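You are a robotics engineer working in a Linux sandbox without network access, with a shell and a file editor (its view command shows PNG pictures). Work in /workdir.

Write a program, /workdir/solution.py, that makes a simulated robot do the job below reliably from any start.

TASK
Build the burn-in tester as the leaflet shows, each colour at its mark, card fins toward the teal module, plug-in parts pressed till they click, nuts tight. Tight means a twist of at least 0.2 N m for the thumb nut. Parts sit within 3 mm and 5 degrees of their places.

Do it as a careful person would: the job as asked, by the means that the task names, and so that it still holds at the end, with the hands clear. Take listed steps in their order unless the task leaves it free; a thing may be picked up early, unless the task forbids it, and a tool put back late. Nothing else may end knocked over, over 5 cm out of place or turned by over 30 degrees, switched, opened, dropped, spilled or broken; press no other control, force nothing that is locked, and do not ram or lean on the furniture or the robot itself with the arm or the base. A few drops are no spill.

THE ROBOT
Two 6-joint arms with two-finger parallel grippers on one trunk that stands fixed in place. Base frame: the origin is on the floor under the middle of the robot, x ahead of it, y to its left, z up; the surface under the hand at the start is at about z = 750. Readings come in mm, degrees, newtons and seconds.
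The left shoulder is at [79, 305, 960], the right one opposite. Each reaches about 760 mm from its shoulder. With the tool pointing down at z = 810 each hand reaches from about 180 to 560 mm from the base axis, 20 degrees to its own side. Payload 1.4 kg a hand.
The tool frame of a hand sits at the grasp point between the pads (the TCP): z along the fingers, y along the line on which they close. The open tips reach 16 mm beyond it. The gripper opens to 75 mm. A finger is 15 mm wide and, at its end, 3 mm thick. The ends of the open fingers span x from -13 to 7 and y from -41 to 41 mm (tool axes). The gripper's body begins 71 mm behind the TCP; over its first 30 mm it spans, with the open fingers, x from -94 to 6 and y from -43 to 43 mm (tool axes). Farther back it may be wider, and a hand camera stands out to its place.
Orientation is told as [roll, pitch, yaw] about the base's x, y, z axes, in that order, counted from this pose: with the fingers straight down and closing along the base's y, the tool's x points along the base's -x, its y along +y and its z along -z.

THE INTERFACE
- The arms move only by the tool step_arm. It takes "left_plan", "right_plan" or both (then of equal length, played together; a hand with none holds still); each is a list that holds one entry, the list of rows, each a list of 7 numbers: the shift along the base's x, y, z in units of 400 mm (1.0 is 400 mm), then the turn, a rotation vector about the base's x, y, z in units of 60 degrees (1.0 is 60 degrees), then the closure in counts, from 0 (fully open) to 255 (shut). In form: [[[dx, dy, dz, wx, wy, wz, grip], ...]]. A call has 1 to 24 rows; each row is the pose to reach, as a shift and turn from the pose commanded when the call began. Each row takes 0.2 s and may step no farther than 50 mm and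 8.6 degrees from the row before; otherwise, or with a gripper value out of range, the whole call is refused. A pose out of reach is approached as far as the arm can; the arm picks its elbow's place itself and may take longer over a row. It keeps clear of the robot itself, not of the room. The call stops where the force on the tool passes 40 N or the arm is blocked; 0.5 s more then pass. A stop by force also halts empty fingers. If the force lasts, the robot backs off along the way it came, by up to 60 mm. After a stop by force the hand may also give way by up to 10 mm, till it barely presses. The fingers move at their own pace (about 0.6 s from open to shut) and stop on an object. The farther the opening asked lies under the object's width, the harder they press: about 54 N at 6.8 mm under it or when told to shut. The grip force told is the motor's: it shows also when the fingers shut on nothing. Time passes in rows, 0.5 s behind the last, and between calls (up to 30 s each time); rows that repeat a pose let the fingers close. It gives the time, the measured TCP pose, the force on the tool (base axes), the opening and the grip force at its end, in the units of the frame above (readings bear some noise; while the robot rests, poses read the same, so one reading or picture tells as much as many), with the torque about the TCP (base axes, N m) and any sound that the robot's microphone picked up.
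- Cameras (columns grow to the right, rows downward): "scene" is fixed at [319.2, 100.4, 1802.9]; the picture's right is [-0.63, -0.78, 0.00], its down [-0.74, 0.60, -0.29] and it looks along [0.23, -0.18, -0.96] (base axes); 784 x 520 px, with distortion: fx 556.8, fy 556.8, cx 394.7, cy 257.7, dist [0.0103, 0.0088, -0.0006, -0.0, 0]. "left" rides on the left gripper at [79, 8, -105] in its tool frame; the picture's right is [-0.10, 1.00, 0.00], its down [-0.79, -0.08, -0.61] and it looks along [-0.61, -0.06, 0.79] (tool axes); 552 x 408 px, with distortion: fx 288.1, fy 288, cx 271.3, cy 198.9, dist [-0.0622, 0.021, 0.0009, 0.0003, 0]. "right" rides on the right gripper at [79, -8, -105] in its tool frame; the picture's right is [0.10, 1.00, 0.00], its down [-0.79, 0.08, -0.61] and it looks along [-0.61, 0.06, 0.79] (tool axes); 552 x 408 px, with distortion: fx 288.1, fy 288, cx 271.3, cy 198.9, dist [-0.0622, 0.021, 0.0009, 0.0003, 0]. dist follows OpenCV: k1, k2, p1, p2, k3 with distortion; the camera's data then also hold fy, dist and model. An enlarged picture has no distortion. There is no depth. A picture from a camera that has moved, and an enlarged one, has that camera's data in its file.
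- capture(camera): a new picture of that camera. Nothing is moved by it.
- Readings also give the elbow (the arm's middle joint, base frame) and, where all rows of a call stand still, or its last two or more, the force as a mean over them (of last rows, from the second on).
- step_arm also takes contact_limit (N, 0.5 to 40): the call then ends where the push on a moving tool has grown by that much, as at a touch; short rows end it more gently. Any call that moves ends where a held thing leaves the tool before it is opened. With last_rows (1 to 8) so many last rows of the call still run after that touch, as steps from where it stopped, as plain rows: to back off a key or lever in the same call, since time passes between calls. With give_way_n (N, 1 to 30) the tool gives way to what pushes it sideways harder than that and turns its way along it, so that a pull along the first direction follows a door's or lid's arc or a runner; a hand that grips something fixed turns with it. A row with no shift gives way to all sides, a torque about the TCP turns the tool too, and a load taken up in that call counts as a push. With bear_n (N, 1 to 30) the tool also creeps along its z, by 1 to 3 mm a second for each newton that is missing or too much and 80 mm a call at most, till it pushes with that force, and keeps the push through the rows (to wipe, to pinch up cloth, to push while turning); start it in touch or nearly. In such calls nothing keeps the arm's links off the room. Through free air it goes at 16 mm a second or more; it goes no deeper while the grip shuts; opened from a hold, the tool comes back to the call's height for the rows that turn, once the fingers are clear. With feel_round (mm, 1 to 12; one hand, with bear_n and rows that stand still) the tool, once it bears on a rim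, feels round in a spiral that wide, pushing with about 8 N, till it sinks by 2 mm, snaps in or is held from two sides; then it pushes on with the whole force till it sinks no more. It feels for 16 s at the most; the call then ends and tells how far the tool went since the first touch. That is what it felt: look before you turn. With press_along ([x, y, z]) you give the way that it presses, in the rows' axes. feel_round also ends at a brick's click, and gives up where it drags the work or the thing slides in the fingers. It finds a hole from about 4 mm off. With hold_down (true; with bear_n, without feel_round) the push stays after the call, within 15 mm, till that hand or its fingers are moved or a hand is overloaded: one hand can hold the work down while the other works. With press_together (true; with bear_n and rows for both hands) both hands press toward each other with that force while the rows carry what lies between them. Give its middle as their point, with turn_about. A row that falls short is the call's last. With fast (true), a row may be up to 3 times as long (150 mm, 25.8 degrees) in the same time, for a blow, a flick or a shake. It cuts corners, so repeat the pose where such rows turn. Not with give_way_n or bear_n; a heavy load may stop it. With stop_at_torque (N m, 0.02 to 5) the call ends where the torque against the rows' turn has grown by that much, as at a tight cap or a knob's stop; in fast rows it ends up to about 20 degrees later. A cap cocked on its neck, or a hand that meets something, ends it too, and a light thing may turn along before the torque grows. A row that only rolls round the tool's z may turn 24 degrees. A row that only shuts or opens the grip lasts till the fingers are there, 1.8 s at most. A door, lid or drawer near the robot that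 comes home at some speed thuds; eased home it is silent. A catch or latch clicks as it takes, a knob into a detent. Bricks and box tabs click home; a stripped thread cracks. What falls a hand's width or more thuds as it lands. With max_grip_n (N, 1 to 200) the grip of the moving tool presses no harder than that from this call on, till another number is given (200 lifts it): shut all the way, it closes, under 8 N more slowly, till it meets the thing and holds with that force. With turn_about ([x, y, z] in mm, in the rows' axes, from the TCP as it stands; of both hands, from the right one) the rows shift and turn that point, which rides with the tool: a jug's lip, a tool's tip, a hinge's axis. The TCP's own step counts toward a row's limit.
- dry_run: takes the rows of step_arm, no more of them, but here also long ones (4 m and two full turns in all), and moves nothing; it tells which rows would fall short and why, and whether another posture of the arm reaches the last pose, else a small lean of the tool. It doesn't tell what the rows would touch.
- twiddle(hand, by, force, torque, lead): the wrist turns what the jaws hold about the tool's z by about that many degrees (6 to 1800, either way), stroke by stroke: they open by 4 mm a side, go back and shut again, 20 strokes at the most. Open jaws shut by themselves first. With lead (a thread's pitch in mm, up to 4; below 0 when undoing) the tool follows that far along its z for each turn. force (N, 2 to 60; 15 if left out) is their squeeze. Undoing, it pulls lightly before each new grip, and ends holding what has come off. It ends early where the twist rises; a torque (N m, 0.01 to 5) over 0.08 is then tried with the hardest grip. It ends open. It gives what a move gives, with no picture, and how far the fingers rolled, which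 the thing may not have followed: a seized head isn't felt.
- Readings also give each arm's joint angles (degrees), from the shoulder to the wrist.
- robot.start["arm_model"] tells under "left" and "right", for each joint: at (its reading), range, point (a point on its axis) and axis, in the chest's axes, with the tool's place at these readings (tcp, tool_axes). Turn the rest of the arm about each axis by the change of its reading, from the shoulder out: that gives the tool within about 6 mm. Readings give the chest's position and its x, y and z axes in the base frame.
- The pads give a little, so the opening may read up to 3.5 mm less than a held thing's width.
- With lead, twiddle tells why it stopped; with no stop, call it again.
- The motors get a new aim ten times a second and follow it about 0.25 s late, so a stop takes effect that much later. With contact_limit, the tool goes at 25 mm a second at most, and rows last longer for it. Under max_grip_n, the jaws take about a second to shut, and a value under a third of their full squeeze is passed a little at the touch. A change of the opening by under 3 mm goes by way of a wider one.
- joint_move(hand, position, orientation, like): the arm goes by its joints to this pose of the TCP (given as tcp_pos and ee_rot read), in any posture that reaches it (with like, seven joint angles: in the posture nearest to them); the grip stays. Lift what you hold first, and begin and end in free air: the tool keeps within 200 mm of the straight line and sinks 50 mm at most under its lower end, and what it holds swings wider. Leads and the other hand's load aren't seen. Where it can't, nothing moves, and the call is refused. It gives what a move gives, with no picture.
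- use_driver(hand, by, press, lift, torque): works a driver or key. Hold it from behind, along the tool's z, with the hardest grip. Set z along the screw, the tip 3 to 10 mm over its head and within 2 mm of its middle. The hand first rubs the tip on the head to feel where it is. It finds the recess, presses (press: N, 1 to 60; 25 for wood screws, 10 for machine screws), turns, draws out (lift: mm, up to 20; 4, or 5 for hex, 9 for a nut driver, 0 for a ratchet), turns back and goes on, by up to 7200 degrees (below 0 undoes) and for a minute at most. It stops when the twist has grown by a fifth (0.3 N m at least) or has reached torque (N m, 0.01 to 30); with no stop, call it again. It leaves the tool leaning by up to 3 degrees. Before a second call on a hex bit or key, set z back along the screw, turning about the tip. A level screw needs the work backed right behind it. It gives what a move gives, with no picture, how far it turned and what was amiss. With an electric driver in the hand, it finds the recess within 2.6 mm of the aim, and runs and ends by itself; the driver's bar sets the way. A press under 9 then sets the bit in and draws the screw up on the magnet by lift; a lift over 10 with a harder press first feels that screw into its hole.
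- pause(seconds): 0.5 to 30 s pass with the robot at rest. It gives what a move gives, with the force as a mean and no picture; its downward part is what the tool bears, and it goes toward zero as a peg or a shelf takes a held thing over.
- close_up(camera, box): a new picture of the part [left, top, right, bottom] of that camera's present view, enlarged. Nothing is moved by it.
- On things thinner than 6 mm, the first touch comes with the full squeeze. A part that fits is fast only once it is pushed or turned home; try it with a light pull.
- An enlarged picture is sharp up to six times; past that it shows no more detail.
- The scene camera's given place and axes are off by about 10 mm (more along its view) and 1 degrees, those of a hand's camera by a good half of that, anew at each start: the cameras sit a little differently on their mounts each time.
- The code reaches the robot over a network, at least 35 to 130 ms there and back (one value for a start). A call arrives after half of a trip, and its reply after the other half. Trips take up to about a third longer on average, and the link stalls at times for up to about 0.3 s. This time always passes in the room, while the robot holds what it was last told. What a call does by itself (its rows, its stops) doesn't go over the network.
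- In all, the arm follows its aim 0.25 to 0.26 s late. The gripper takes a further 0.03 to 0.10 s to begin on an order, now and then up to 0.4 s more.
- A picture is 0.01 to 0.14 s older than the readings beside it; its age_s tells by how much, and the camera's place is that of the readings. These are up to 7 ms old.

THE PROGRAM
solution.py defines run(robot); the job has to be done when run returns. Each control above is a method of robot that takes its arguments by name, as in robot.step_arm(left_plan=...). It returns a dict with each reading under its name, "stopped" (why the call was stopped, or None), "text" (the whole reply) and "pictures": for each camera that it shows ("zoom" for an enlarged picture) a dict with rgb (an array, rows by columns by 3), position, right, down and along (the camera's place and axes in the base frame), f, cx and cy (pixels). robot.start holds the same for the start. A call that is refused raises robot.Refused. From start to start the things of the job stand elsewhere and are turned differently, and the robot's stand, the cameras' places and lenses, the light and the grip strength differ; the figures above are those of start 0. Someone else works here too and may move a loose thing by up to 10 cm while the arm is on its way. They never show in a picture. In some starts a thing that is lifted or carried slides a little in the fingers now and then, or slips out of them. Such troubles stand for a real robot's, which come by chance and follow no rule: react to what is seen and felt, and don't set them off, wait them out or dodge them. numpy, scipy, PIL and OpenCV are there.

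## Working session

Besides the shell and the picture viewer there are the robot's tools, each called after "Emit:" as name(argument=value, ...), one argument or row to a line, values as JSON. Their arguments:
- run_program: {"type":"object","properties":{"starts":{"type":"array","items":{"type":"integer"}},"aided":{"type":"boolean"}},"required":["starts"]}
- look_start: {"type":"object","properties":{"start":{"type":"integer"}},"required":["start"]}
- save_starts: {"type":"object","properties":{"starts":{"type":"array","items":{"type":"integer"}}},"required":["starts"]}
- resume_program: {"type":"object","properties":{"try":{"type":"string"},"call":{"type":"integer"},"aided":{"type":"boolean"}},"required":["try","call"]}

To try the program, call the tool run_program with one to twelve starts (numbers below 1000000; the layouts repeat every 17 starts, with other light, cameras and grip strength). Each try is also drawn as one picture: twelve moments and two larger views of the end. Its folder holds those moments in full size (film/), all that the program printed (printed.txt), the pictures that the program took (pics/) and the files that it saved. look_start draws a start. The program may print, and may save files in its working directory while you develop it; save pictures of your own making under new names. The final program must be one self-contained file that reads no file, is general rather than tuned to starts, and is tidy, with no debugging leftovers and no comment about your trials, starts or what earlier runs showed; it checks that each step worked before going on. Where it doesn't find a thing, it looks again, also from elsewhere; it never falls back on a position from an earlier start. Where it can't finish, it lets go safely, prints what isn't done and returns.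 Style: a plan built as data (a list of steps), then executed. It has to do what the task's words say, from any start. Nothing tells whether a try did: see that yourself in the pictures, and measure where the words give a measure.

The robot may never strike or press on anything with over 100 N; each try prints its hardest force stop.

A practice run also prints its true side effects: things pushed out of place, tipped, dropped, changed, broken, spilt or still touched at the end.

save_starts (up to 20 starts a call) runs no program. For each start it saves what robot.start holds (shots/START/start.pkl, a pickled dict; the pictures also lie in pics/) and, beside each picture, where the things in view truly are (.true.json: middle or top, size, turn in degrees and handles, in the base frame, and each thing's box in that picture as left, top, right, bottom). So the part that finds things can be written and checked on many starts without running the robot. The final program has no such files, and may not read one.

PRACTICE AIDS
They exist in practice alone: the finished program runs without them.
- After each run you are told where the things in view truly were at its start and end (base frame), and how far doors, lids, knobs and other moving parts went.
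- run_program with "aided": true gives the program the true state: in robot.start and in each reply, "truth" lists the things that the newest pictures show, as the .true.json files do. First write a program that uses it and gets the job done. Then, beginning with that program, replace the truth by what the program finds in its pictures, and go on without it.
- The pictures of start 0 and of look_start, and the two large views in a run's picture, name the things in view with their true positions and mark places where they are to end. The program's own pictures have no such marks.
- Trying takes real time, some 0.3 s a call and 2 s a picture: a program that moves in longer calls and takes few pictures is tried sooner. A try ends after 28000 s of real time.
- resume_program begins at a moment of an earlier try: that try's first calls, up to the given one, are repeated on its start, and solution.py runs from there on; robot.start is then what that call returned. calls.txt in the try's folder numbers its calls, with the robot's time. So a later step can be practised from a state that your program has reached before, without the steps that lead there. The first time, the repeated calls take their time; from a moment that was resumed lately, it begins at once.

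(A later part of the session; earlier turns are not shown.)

View /workdir/pics/m.png

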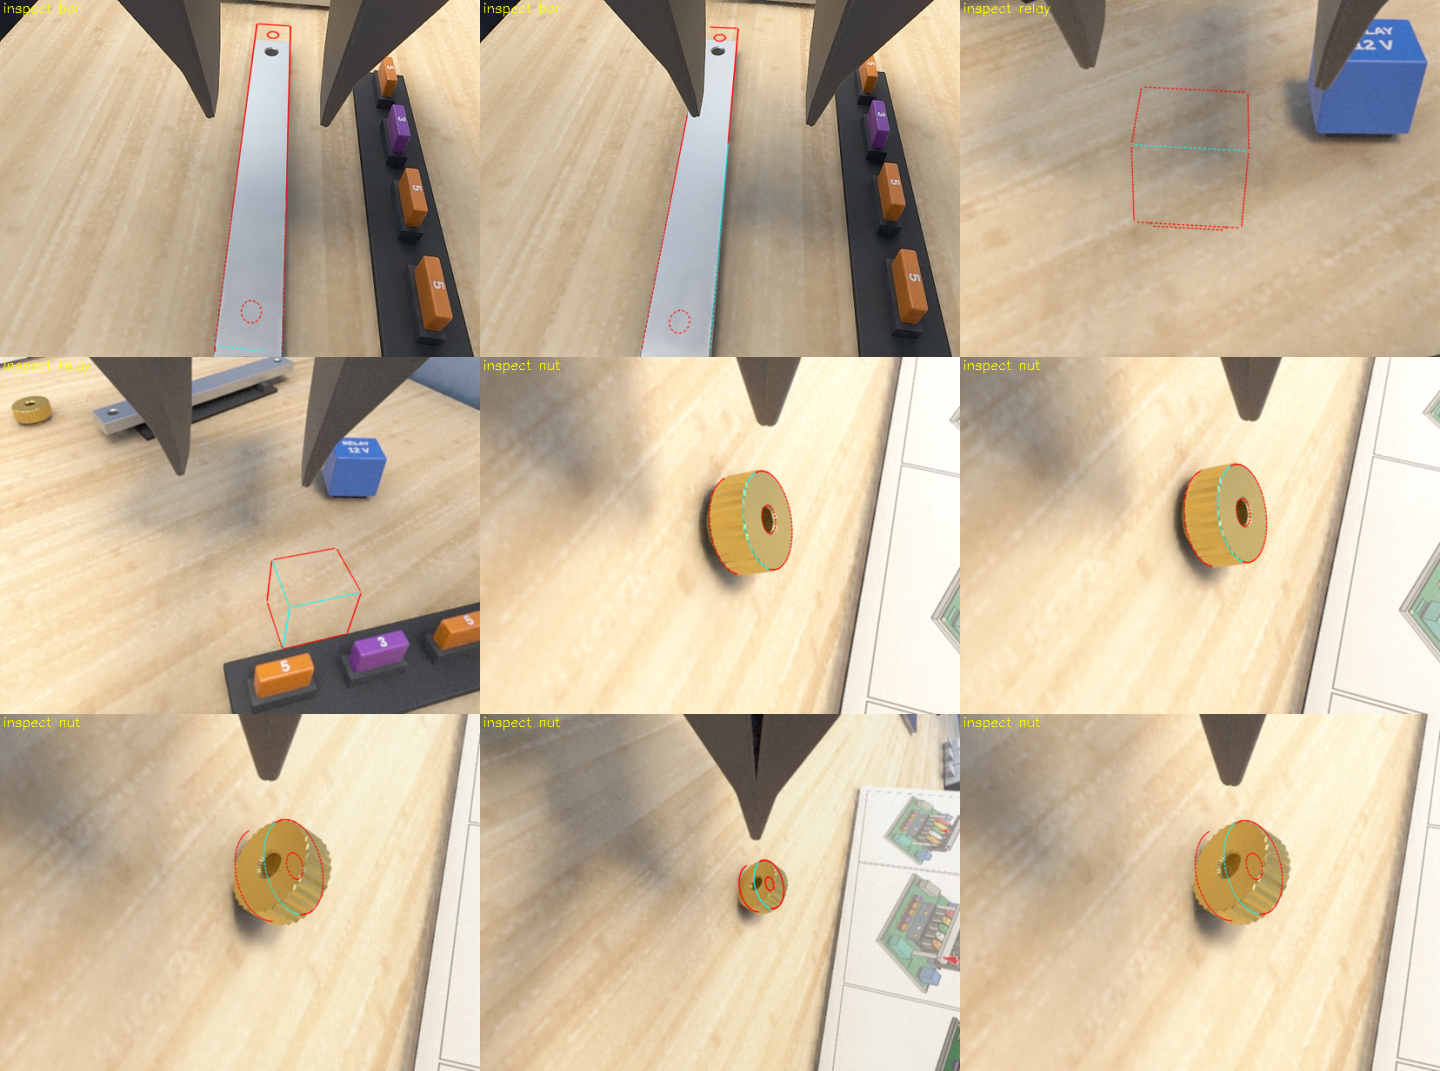

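```bash
cd /workdir; ls; ls src dev; wc -l src/*.py; cat solution.py
```

```text
dev
old
pics
runs
shots
solution.py
src
src_bak1
start0
dev:
__pycache__
board.pkl
boardpar.pkl
devlog.py
ed.py
feas.py
fitboard.py
fitnut.py
fitparts.py
h.py
layouts.pkl
lib.py
mont.py
show.py
st1.py
stiff.py
sv2.py
sv3.py
t1.py
top.py

src:
a_geom.py
b_track.py
c_models.py
d_kin.py
e_hand.py
f_arm.py
g_parts.py
h_cell.py
i_plan.py
j_survey.py
k_skills.py
l_fit.py
m_run.py
   115 src/a_geom.py
   355 src/b_track.py
    79 src/c_models.py
    79 src/d_kin.py
    80 src/e_hand.py
   272 src/f_arm.py
    68 src/g_parts.py
    97 src/h_cell.py
   152 src/i_plan.py
   255 src/j_survey.py
   242 src/k_skills.py
   208 src/l_fit.py
    73 src/m_run.py
  2075 total
import sys;sys.path.insert(0,'/workdir/dev')
from h import *
import lib
lib.ATTEMPTS=2
def run(robot):
    quiet();go(Cell(Proxy(robot)),skip=range(8,20))
```

```bash
cd /workdir; cat src/a_geom.py src/b_track.py src/c_models.py
```

```text
"""Builds the burn-in tester with two arms, a scene camera and two hand cameras.

Lengths are in mm, angles in degrees, poses are 4 x 4 matrices.
"""
import heapq
from collections import namedtuple
from itertools import permutations
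from operator import itemgetter

import cv2
import numpy as np
from scipy.spatial.transform import Rotation

cv2.setNumThreads(1)

# ---------------------------------------------------------------- poses

TABLE = 750.0
X, Y, Z = np.eye(3)
DOWN = np.diag([-1.0, 1.0, -1.0])
CUBE = np.mgrid[-1:2:2, -1:2:2, -1:2:2].reshape(3, -1).T


def rot(vector):
    return cv2.Rodrigues(np.radians(np.asarray(vector, float)))[0]


def rotvec(matrix):
    return np.degrees(Rotation.from_matrix(matrix[:3, :3]).as_rotvec())


def pose(place=(0, 0, 0), turn=None):
    out = np.eye(4)
    out[:3, 3] = place
    if turn is not None:
        out[:3, :3] = turn
    return out


def flat(x, y, yaw=0.0, z=TABLE):
    return pose((x, y, z), rot(Z * yaw))


def turned(p, yaw):
    return p @ pose(turn=rot(Z * yaw))


def inv(p):
    return pose(-p[:3, :3].T @ p[:3, 3], p[:3, :3].T)


def apply(p, points):
    return np.asarray(points, float) @ p[:3, :3].T + p[:3, 3]


def shifted(p, shift):
    return pose(p[:3, 3] + shift, p[:3, :3])


def nudged(p, twist):
    """The pose after a shift and a turn about its own origin, both in the outer axes."""
    return pose(p[:3, 3] + twist[:3], rot(twist[3:]) @ p[:3, :3])


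def between(a, b):
    """The twist that nudges a into b."""
    return np.r_[b[:3, 3] - a[:3, 3], rotvec(b[:3, :3] @ a[:3, :3].T)]


def steps(a, b, count):
    """So many evenly spaced poses that lead from a to b."""
    twist = between(a, b)
    return [nudged(a, twist * (k + 1) / count) for k in range(count)]


def yaw_of(p):
    return np.degrees(np.arctan2(p[1, 0] - p[0, 1], p[0, 0] + p[1, 1]))


def lean_of(p):
    return np.degrees(np.arccos(np.clip(p[2, 2], -1, 1)))


def upright(p, height=0.0):
    """The pose without its lean, kept in place at that height."""
    return pose(apply(p, Z * height) - Z * height, rot(Z * yaw_of(p)))


def wrap(angle, period=360.0):
    return (angle + period / 2) % period - period / 2


def norm(v):
    return float(np.linalg.norm(v))


def lever(axes, point):
    """The twist about a point that unit shifts along and turns about the axes of a pose make."""
    out = np.kron(np.eye(2), axes[:3, :3])
    out[:3, 3:] = np.radians(np.cross(axes[:3, :3].T, point - axes[:3, 3])).T
    return out


def scatter(spread, place=None, axes=None):
    """The covariance of a pose that is uncertain by spread along and about its own or the given axes."""
    root = np.diag(np.maximum(spread, 0.01))
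    if place is not None:
        root = lever(place if axes is None else axes, place[:3, 3]) @ root
    return root @ root.T


def aim(yaw, tilt):
    """Tool axes with a level closing line and the fingers tilted away from the hand camera."""
    return rot(Z * yaw) @ rot(-Y * tilt) @ DOWN


# ---------------------------------------------------------------- shapes and edge fitting

COLOURS = {
    'wood': (222, 190, 145), 'pcb': (35, 120, 70), 'black': (42, 42, 46), 'navy': (45, 72, 120),
    'steel': (170, 175, 182), 'post': (105, 130, 115), 'gold': (225, 215, 150), 'brass': (195, 168, 65),
    'teal': (45, 155, 145), 'grey': (125, 125, 135), 'blue': (45, 75, 190), 'purple': (135, 60, 175),
    'red': (210, 55, 65), 'yellow': (225, 195, 45), 'green': (55, 175, 85), 'white': (225, 228, 228),
    'orange': (228, 125, 50), 'finger': (50, 50, 52), 'card': (45, 45, 40), 'hole': (30, 28, 25)}
SWELLING = 0.2  # by how much a thing's outline may differ from its model all round
PAINTS = list(COLOURS)
PALETTE = np.array(list(COLOURS.values()), np.float32)


def box(paint, x, y, z):
    return paint, -1, (x[0], y[0], z[0]), (x[1], y[1], z[1])


def block(paint, x, y, length, width, z):
    return box(paint, (x - length / 2, x + length / 2), (y - width / 2, y + width / 2), z)


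def rod(paint, axis, middle, radius, span):
    lo, hi = np.array(middle, float) - radius, np.array(middle, float) + radius
    lo[axis], hi[axis] = span
    return paint, axis, lo, hi


def frame(paint, x, y, length, width, wall, z):
    """Four walls round a pocket; length and width are the outer ones."""
    return ([block(paint, x + s * (length - wall) / 2, y, wall, width, z) for s in (-1, 1)]
            + [block(paint, x, y + s * (width - wall) / 2, length - 2 * wall, wall, z) for s in (-1, 1)])


class Shape:
    """A rigid thing made of boxes and rods along its axes, with points spread over their edges."""

    def __init__(self, solids, spacing=2.0):
        self.solids = solids
        self.paint = np.array([PAINTS.index(s[0]) for s in solids])
        self.axis = np.array([s[1] for s in solids])
        self.lo = np.array([s[2] for s in solids], np.float32)
        self.hi = np.array([s[3] for s in solids], np.float32)
        self.low, self.high = self.lo.min(0), self.hi.max(0)
        self.middle = (self.low + self.high) / 2.0
        self.corners = np.array([[(self.low, self.high)[i >> k & 1][k] for k in range(3)] for i in range(8)])
        self.spacing = spacing
        edges = [e for i in range(len(solids)) for e in self._edges(i)]
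        self.points, self.ways, self.owner = self._stack(edges)

    @staticmethod
    def _stack(edges):
        return (np.concatenate([p for p, _, _ in edges]),
                np.concatenate([np.broadcast_to(w, p.shape) for p, w, _ in edges]),
                np.concatenate([np.full(len(p), i) for p, _, i in edges]))

    def _line(self, i, k, point):
        length = self.hi[i, k] - self.lo[i, k]
        count = int(length / self.spacing + 0.3)
        points = np.tile(np.asarray(point, float), (count, 1))
        points[:, k] = self.lo[i, k] + length * (np.arange(count) + 1) / (count + 1)
        return points, np.eye(3)[k], i

    def _edges(self, i):
        lo, hi, k = self.lo[i], self.hi[i], self.axis[i]
        thin = hi - lo < 0.3
        if k < 0:
            for k in range(3):
                a, b = (k + 1) % 3, (k + 2) % 3
                for u in (hi[a], lo[a])[:2 - thin[a]]:
                    for v in (hi[b], lo[b])[:2 - thin[b]]:
                        yield self._line(i, k, u * np.eye(3)[a] + v * np.eye(3)[b])
            return
        a, b = np.eye(3)[(k + 1) % 3], np.eye(3)[(k + 2) % 3]
        radius = (hi - lo) @ a / 2
        count = max(8, int(2 * np.pi * radius / self.spacing))
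        angle = np.arange(count)[:, None] * 2 * np.pi / count
        for end in (hi[k], lo[k])[:2 - thin[k]]:
            points = (lo + hi) / 2 + radius * (np.cos(angle) * a + np.sin(angle) * b)
            points[:, k] = end
            yield points, np.cos(angle) * b - np.sin(angle) * a, i

    def outline(self, eye):
        """The fixed edge points together with the rods' silhouettes as seen from eye."""
        edges = []
        for i in np.nonzero(self.axis >= 0)[0]:
            k = self.axis[i]
            middle = (self.lo[i] + self.hi[i]) / 2
            side = np.cross(np.eye(3)[k], eye - middle)
            side *= (self.hi[i] - self.lo[i])[(k + 1) % 3] / 2 / max(norm(side), 1e-6)
            edges += [self._line(i, k, middle + side), self._line(i, k, middle - side)]
        if not edges:
            return self.points, self.ways, self.owner
        return tuple(np.concatenate(p) for p in zip((self.points, self.ways, self.owner), self._stack(edges)))

    def edges(self, view, place, others):
        return Edges(view, self, place, others)

    def cast(self, eye, rays):
        """Distance, solid and face (0 to 2: normal axis, 3: round) that each ray meets first."""
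        eye, rays = eye.astype(np.float32), rays.astype(np.float32)
        slope = 1 / np.where(np.abs(rays) < 1e-7, np.float32(1e-7), rays)
        a, b = (self.low - eye) * slope, (self.high - eye) * slope
        near = np.nonzero(np.minimum(a, b).max(1) <= np.maximum(a, b).min(1))[0]
        depth = np.full(len(rays), np.inf, np.float32)
        solid, face = np.zeros((2, len(rays)), int)
        if not len(near):
            return depth, solid, face
        rays, slope = rays[near], slope[near]
        a = (self.lo - eye).T[:, None, :] * slope.T[:, :, None]
        b = (self.hi - eye).T[:, None, :] * slope.T[:, :, None]
        enters, leave = np.minimum(a, b), np.maximum(a, b).min(0)
        enter = enters.max(0)
        for i in np.nonzero(self.axis >= 0)[0]:
            across = [(self.axis[i] + 1) % 3, (self.axis[i] + 2) % 3]
            radius = (self.hi[i] - self.lo[i])[across[0]] / 2
            off, way = (eye - (self.lo[i] + self.hi[i]) / 2)[across], rays[:, across]
            square = (way * way).sum(1) + 1e-9
            mid = -(way @ off) / square
            room = (radius ** 2 - ((off + way * mid[:, None]) ** 2).sum(1)) / square
            half = np.sqrt(np.maximum(room, 0))
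            enter[:, i] = np.where(room > 0, np.maximum(enter[:, i], mid - half), np.inf)
            leave[:, i] = np.minimum(leave[:, i], mid + half)
        enter[(enter > leave) | (enter < 0)] = np.inf
        first, rows = enter.argmin(1), np.arange(len(near))
        planes = enters[:, rows, first]
        depth[near], solid[near] = enter[rows, first], first
        face[near] = np.where(depth[near] > planes.max(0) + 1e-3, 3, planes.argmax(0))
        return depth, solid, face


def joined(bodies):
    """One shape made of placed shapes that stand square to each other."""
    return Shape([(paint, axis, *np.sort(apply(place, (lo, hi)), axis=0)) for shape, place in bodies
                  for paint, axis, lo, hi in shape.solids], bodies[0][0].spacing)


class View:
    """A picture without distortion and the pose of its camera (x right, y down, z along)."""

    def __init__(self, picture):
        image = np.asarray(picture['rgb'])
        self.f, self.centre = float(picture['f']), np.array([picture['cx'], picture['cy']], float)
        if picture.get('dist') is not None:
            cx, cy = self.centre
            seen = np.array([[self.f, 0, cx], [0, picture.get('fy', self.f), cy], [0, 0, 1]])
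            ideal = np.array([[self.f, 0, cx], [0, self.f, cy], [0, 0, 1]])
            maps = cv2.initUndistortRectifyMap(seen, np.asarray(picture['dist'], float), None, ideal,
                                               image.shape[1::-1], cv2.CV_32FC1)
            image = cv2.remap(image, *maps, cv2.INTER_CUBIC, borderMode=cv2.BORDER_REPLICATE)
        self.rgb = image
        self.size = np.array(image.shape[1::-1])
        self.smooth = cv2.GaussianBlur(image.astype(np.float32), (0, 0), 0.7)
        u, _, v = np.linalg.svd(np.array([picture['right'], picture['down'], picture['along']], float).T)
        self.pose = pose(picture['position'], u @ v)
        self.blind = np.zeros(image.shape[:2], np.uint8)

    def project(self, points):
        local = apply(inv(self.pose), points)
        return local[..., :2] / np.maximum(local[..., 2:], 1.0) * self.f + self.centre

    def rays(self, pixels):
        rays = np.c_[(np.reshape(pixels, (-1, 2)) - self.centre) / self.f, np.ones(np.size(pixels) // 2)]
        return rays / np.linalg.norm(rays, axis=1)[:, None] @ self.pose[:3, :3].T

    def on_plane(self, pixels, z):
        rays = self.rays(pixels)
        return self.pose[:3, 3] + rays * ((z - self.pose[2, 3]) / rays[:, 2])[:, None]

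    def blank(self, pieces):
        """Marks what the convex pieces hide."""
        for piece in pieces:
            cv2.fillConvexPoly(self.blind, cv2.convexHull(np.rint(self.project(piece)).astype(np.int32)), 1)
        self.blind = cv2.dilate(self.blind, np.ones((2 * int(2 + self.f / 300) + 1,) * 2, np.uint8))

    def sees(self, pixels, margin=3):
        inside = np.all((pixels > margin) & (pixels < self.size - 1 - margin), axis=-1)
        u, v = np.moveaxis(np.clip(pixels, 0, self.size - 1).astype(int), -1, 0)
        return inside & (self.blind[v, u] == 0)

    def sample(self, pixels):
        pixels = pixels.astype(np.float32)
        return cv2.remap(self.smooth, pixels[..., 0], pixels[..., 1], cv2.INTER_LINEAR,
                         borderMode=cv2.BORDER_REPLICATE)

    def colours(self, points, bodies):
        """The colour seen at each point; not a number where the point is hidden."""
        pixels = self.project(points)
        shown = self.trace(pixels, bodies)[0] > np.linalg.norm(points - self.pose[:3, 3], axis=1) - 2
        return np.where((shown & self.sees(pixels))[:, None], self.sample(pixels[None])[0], np.nan)

    def trace(self, pixels, bodies):
        """Distance, body (-1: the table), solid and shade (paint * 4 + face) behind each pixel."""
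        rays = self.rays(pixels)
        depth = np.full(len(rays), 1e5)
        body, solid, shade = np.full(len(rays), -1), np.zeros(len(rays), int), np.full(len(rays), 2)
        for k, (shape, place) in enumerate(bodies):
            back = inv(place)
            d, s, f = shape.cast(apply(back, self.pose[:3, 3]), rays @ back[:3, :3].T)
            hit = d < depth
            depth[hit], body[hit], solid[hit], shade[hit] = d[hit], k, s[hit], (shape.paint[s] * 4 + f)[hit]
        return depth, body, solid, shade


class Edges:
    """The edges of a placed shape that one view shows, with the colour step expected across each."""

    def __init__(self, view, shape, place, others=(), limit=900):
        self.view = view
        points, ways, owner = shape.outline(apply(inv(place), view.pose[:3, 3]))
        keep = np.nonzero(view.sees(view.project(apply(place, points)), 6))[0]
        if len(keep) > 3 * limit:
            keep = np.sort(np.random.default_rng(0).choice(keep, 3 * limit, replace=False))
        self.index, self.points, self.ways, owner = keep, points[keep], ways[keep], owner[keep]
        self.count = 0
        if not len(keep):
            return
        pixels, normals = self.locate(place)
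        distance = np.linalg.norm(apply(place, self.points) - view.pose[:3, 3], axis=1)
        sides = np.concatenate([pixels - 1.2 * normals, pixels + 1.2 * normals])
        depth, body, solid, shade = (a.reshape(2, -1) for a in view.trace(sides, [(shape, place), *others]))
        slack = 0.6 + 5 * distance / view.f
        mine = (body == 0) & (solid == owner) & (np.abs(depth - distance) < slack)
        painted = shade[0] // 4 != shade[1] // 4
        good = mine.any(0) & (depth > distance - slack).all(0) & (shade[0] != shade[1])
        self.index, self.points, self.ways = keep[good], self.points[good], self.ways[good]
        self.shade, self.painted, self.count = shade[:, good], painted[good], int(good.sum())
        self.step = PALETTE[self.shade[1] // 4] - PALETTE[self.shade[0] // 4]
        self.swelling = (((body[0] == 0) * 1.0 - (body[1] == 0)) * view.f / distance)[good]

    def locate(self, place):
        pixels = self.view.project(apply(place, self.points))
        along = self.view.project(apply(place, self.points + 0.1 * self.ways)) - pixels
        along /= np.linalg.norm(along, axis=1)[:, None] + 1e-9
        return pixels, along[:, ::-1] * (1, -1)

    def learn_colours(self, place):
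        """Replaces the nominal colour steps by those that the picture shows beside the edges."""
        pixels, normals = self.locate(place)
        seen = self.view.sample(np.array([pixels - 2 * normals, pixels + 2 * normals]))
        pair = self.shade.min(0) * 1000 + self.shade.max(0)
        sign = np.where(self.shade[0] < self.shade[1], 1, -1)[:, None]
        for key in np.unique(pair):
            rows = pair == key
            if rows.sum() >= 4:
                step = np.median(((seen[1] - seen[0]) * sign)[rows], axis=0) * sign[rows]
                self.step[rows] = 0.25 * self.step[rows] + 0.75 * step

    def response(self, place, reach):
        """How well the expected step shows at each whole-pixel offset along each edge's normal."""
        pixels, normals = self.locate(place)
        offsets = np.arange(-reach - 2, reach + 3)
        line = pixels[:, None] + offsets[:, None] * normals[:, None]
        aside = normals[:, None, ::-1] * (1.3, -1.3)
        profile = sum(self.view.sample(line + k * aside) for k in (-1, 0, 1)) / 3
        change = profile[:, 2:] - profile[:, :-2]
        way = self.step / (np.linalg.norm(self.step, axis=1)[:, None] + 1e-3)
        forward = np.einsum('nsc,nc->ns', change, way)
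        astray = np.linalg.norm(change - forward[..., None] * way[:, None], axis=2)
        vague = np.linalg.norm(self.step, axis=1)[:, None] < 8
        return pixels, normals, np.where(vague, np.linalg.norm(change, axis=2), forward - 0.3 * astray)

    def measure(self, place, reach):
        """Offset in pixels from each edge to its match, and the match's weight."""
        pixels, normals, score = self.response(place, reach)
        inner = score[:, 1:-1]
        peaks = (inner >= score[:, :-2]) & (inner >= score[:, 2:])
        offsets = np.arange(-reach, reach + 1)
        best = (np.sqrt(np.maximum(inner, 0)) * peaks * np.exp(-0.6 * (offsets / reach) ** 2)).argmax(1)
        rows = np.arange(self.count)
        a, b, c = score[rows, best], score[rows, best + 1], score[rows, best + 2]
        offset = offsets[best] + np.clip(0.5 * (a - c) / np.minimum(a - 2 * b + c, -1e-3), -0.6, 0.6)
        weight = np.clip((b - 4) / 25, 0, 1) * peaks[rows, best] * np.where(self.painted, 1, 0.4)
        return pixels, normals, offset, weight

    def slopes(self, place, normals):
        """Pixels along the normals for each mm and degree of a nudge of the shape."""
        view = self.view
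        world = apply(place, self.points)
        local = apply(inv(view.pose), world)
        push = np.c_[normals, -(normals * local[:, :2]).sum(1) / local[:, 2]] * (view.f / local[:, 2:])
        push = push @ view.pose[:3, :3].T
        return np.c_[push, np.radians(np.cross(world - place[:3, 3], push))]

    def best_shift(self, place, reach):
        """The shift in the picture, up to reach pixels, under which the edges match best."""
        _, normals, score = self.response(place, int(1.42 * reach) + 1)
        score = np.clip(score, 0, 45)[self.painted][::1 + self.count // 400]
        normals = normals[self.painted][::1 + self.count // 400]
        grid = np.mgrid[-reach:reach + 1, -reach:reach + 1].reshape(2, -1).T
        column = np.rint(normals @ grid.T).astype(int) + score.shape[1] // 2
        total = np.take_along_axis(score, column, 1).sum(0) * (1 - 0.12 * (grid ** 2).sum(1) / reach ** 2)
        return grid[total.argmax()]


class Fit:
    """A fitted pose, the share of the edges that matched, their number and the pose's information."""

    def __init__(self, place, share=0.0, count=0, information=None):
        self.pose, self.share, self.count, self.information = place, share, count, information


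def fit_shape(views, shape, guess, covariance, others=(), search=0, reaches=(6, 4, 3, 2), start=None):
    """Fits a shape to its edges in the views, held to the guess by its covariance."""
    prior = np.linalg.inv(covariance)
    place = guess if start is None else start
    swollen = np.diag([0] * 6 + [SWELLING ** -2.0])
    swollen[:6, :6] = prior
    if search:
        edges = shape.edges(views[0], place, others)
        if edges.count < 8 or edges.painted.sum() < 6:
            return Fit(guess)
        shift = edges.best_shift(place, int(search))
        normals = edges.locate(place)[1]
        slopes = edges.slopes(place, normals) * np.sqrt(20 / edges.count)
        wanted = normals @ shift * np.sqrt(20 / edges.count)
        place = nudged(place, np.linalg.solve(slopes.T @ slopes + prior, slopes.T @ wanted))
    for turn, reach in enumerate(reaches):
        if turn in (0, len(reaches) - 2):
            found = [e for e in (shape.edges(v, place, others) for v in views) if e.count]
            if sum(e.count for e in found) < 8:
                return Fit(guess)
            for edges in found if turn else ():
                edges.learn_colours(place)
        matches = [e.measure(place, reach) for e in found]
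        slopes = np.concatenate([np.c_[e.slopes(place, m[1]), e.swelling] for e, m in zip(found, matches)])
        offset, weight = (np.concatenate([m[k] for m in matches]) for k in (2, 3))
        gone, twist = np.r_[between(guess, place), 0], np.zeros(7)
        for scale in np.geomspace(reach, max(0.6, reach / 5), 5):
            trust = weight / (1 + ((offset - slopes @ twist) / scale) ** 2) ** 1.5
            information = slopes.T @ (slopes * trust[:, None]) / (1 + trust.sum() / 150)
            pull = slopes.T @ (offset * trust) / (1 + trust.sum() / 150)
            twist = np.linalg.solve(information + swollen, pull - swollen @ gone)
        place = nudged(place, twist[:6])
    information = information[:6, :6] - np.outer(information[6, :6], information[6, :6]) / (information + swollen)[6, 6]
    painted = np.concatenate([e.painted & (np.linalg.norm(e.step, axis=1) > 20) for e in found])
    matched = (np.abs(offset - slopes @ twist) < 1.3) & (weight > 0.15) & painted
    return Fit(place, matched.sum() / max(painted.sum(), 1), int(matched.sum()), information)


def search_shape(views, shape, guess, covariance, others=(), good=0.7, tries=12):
    """Fits a shape from starts scattered round the guess until one matches well."""
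    rng, spread = np.random.default_rng(len(shape.points)), np.sqrt(np.diag(covariance))
    scale = views[0].f / norm(apply(guess, shape.middle) - views[0].pose[:3, 3])
    blur = scale * (spread[:3].max() + np.radians(spread[3:].max()) * norm(shape.high - shape.low) / 4)
    reaches = [r for r in (12, 9, 6, 4, 3, 2) if r < max(5, 2.5 * blur)]
    best = Fit(guess)
    for turn in range(tries):
        start = nudged(guess, rng.multivariate_normal(np.zeros(6), covariance) * (turn > 1))
        search = min(70, (2.5 if turn != 1 else 6) * blur + 2) if turn or blur > 3 else 0
        fit = fit_shape(views, shape, guess, 4 * covariance, others, search, reaches, start)
        best = max(best, fit, key=lambda f: f.share * min(1, f.count / 40))
        if best.share > good:
            break
    return fit_shape(views, shape, guess, 4 * covariance, others, 0, (3, 2, 2), best.pose) if best.count else best


# ---------------------------------------------------------------- the kit

PCB, POST_TOP, STUD_TOP = 13.6, 79.6, 99.0
ROW = 26.0 * np.arange(2, -3, -1)
POSTS = ((12.0, 79.0), (12.0, -79.0))
KIT_PAINTS = {'module': ('grey', 'teal'), 'card': ('red', 'yellow', 'green', 'white', 'orange'),
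              'fuse': ('purple', 'orange', 'orange', 'purple', 'orange')}
MARKS = {'module': [(-74.5, y, PCB) for y in (106, -106)], 'card': [(-24.8, y, 34.5) for y in ROW],
         'fuse': [(-65.5, y, PCB) for y in ROW]}


def chassis_shape(marks):
    """Origin on the table under the middle, x toward the fan sockets; the marks run from +y to -y."""
    film = (PCB, PCB + 0.05)
    solids = [block('steel', 0, 0, 177, 258, (4, 13)), block('pcb', 0, 0, 172.6, 252, (13, PCB))]
    solids += [box('navy', x, (-64, 64), (PCB, 46.75)) for x in ((-24.7, -21.7), (46.3, 49.3))]
    for side, (x, y), mark in zip((1, -1), POSTS, marks['module']):
        solids += [rod('gold', 2, (end, side * 122, 0), 2.5, film) for end in (-82, 82)]
        solids += frame('black', 58, side * 106, 19, 25, 1.8, (PCB, 19.3))
        solids += frame('black', -45, side * 106, 45, 25, 2, (PCB, 19.1))
        solids += frame('navy', 71, side * 36, 22.2, 66.8, 2.7, (PCB, 29.5))
        solids += [rod('post', 2, (x, y, 0), 5.5, (PCB, POST_TOP)), rod('steel', 2, (x, y, 0), 2.8, (POST_TOP, STUD_TOP)),
                   block(mark, -74.5, side * 106, 6, 24, film)]
    for tooth in zip([*(ROW + 1.5), -64], [64, *(ROW - 1.5)]):
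        solids += [box('navy', x, tooth, (PCB, 48.3)) for x in ((-21.7, -18), (42.3, 46.3))]
    for y, card, fuse in zip(ROW, marks['card'], marks['fuse']):
        solids += frame('black', 12, y, 53.3, 6.5, 2.2, (PCB, 20.7)) + frame('black', -57.7, y, 8.2, 22.1, 2.6, (PCB, 21.2))
        solids += [rod(card, 0, (0, y, 34.5), 6, (-24.75, -24.7)), block(fuse, -65.5, y, 6, 16, film)]
    return Shape(solids)


def module_shape(paint):
    return Shape([block(paint, 0, 0, 52, 29.9, (5.5, 25.5)), block('black', 0, 0, 40, 20, (0, 5.5))], 1.5)


def relay_shape():
    return Shape([block('blue', 0, 0, 21, 27.9, (5.5, 33.5)), block('black', 0, 0, 14.2, 20.2, (0, 5.5))], 1.2)


def fan_shape():
    return Shape([block('black', 0, 0, 15, 60, (0, 60))], 1.5)


def card_shape(paint):
    """The fins stand out toward -y."""
    return Shape([block(paint, 0, 0, 47.6, 11.7, (52.7, 64)), block('card', 0, 0, 66, 1.6, (7.5, 53.3)),
                  block('card', 0, 0, 48, 1.6, (0, 7.5)), box('grey', (-13, 13), (-7, -0.8), (20, 43.4))], 1.5)


def fuse_shape(paint):
    return Shape([block(paint, 0, 0, 5.1, 18.8, (7.2, 19))] + [block('steel', 0, y, 0.8, 5.2, (0, 7.2)) for y in (-4.7, 4.7)], 0.8)


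def bar_shape():
    return Shape([block('steel', 0, 0, 22, 180, (0, 9))] + [rod('hole', 2, (0, y, 0), 3.4, (9, 9.05)) for _, y in POSTS], 1.5)


def nut_shape():
    return Shape([rod('brass', 2, (0, 0, 0), 12.55, (4, 14)), rod('brass', 2, (0, 0, 0), 7, (0, 4)),
                  rod('hole', 2, (0, 0, 0), 3.5, (14, 14.05))], 1.0)


def rack_shape():
    return Shape([block('black', 0, 0, 80, 170, (0, 4))]
                 + [s for k in range(-2, 3) for s in frame('black', 0, 32 * k, 73.4, 9, 3, (4, 20))])


def fan_tray_shape():
    return Shape([block('black', 0, 0, 44, 176, (0, 4))] + [s for y in (-48, 48) for s in frame('black', 0, y, 22, 67, 2.7, (4, 15))])


def fuse_strip_shape():
    return Shape([block('black', 0, 0, 30, 180, (0, 3.7))] + [block('black', 0, 36 * k, 8.6, 23, (3.7, 11.2)) for k in range(-2, 3)], 1.5)


def bar_rest_shape():
    return Shape([block('black', 0, 0, 36, 130, (0, 4))] + [block('black', 0, y, 28, 6, (4, 12)) for y in (-50, 50)])
```

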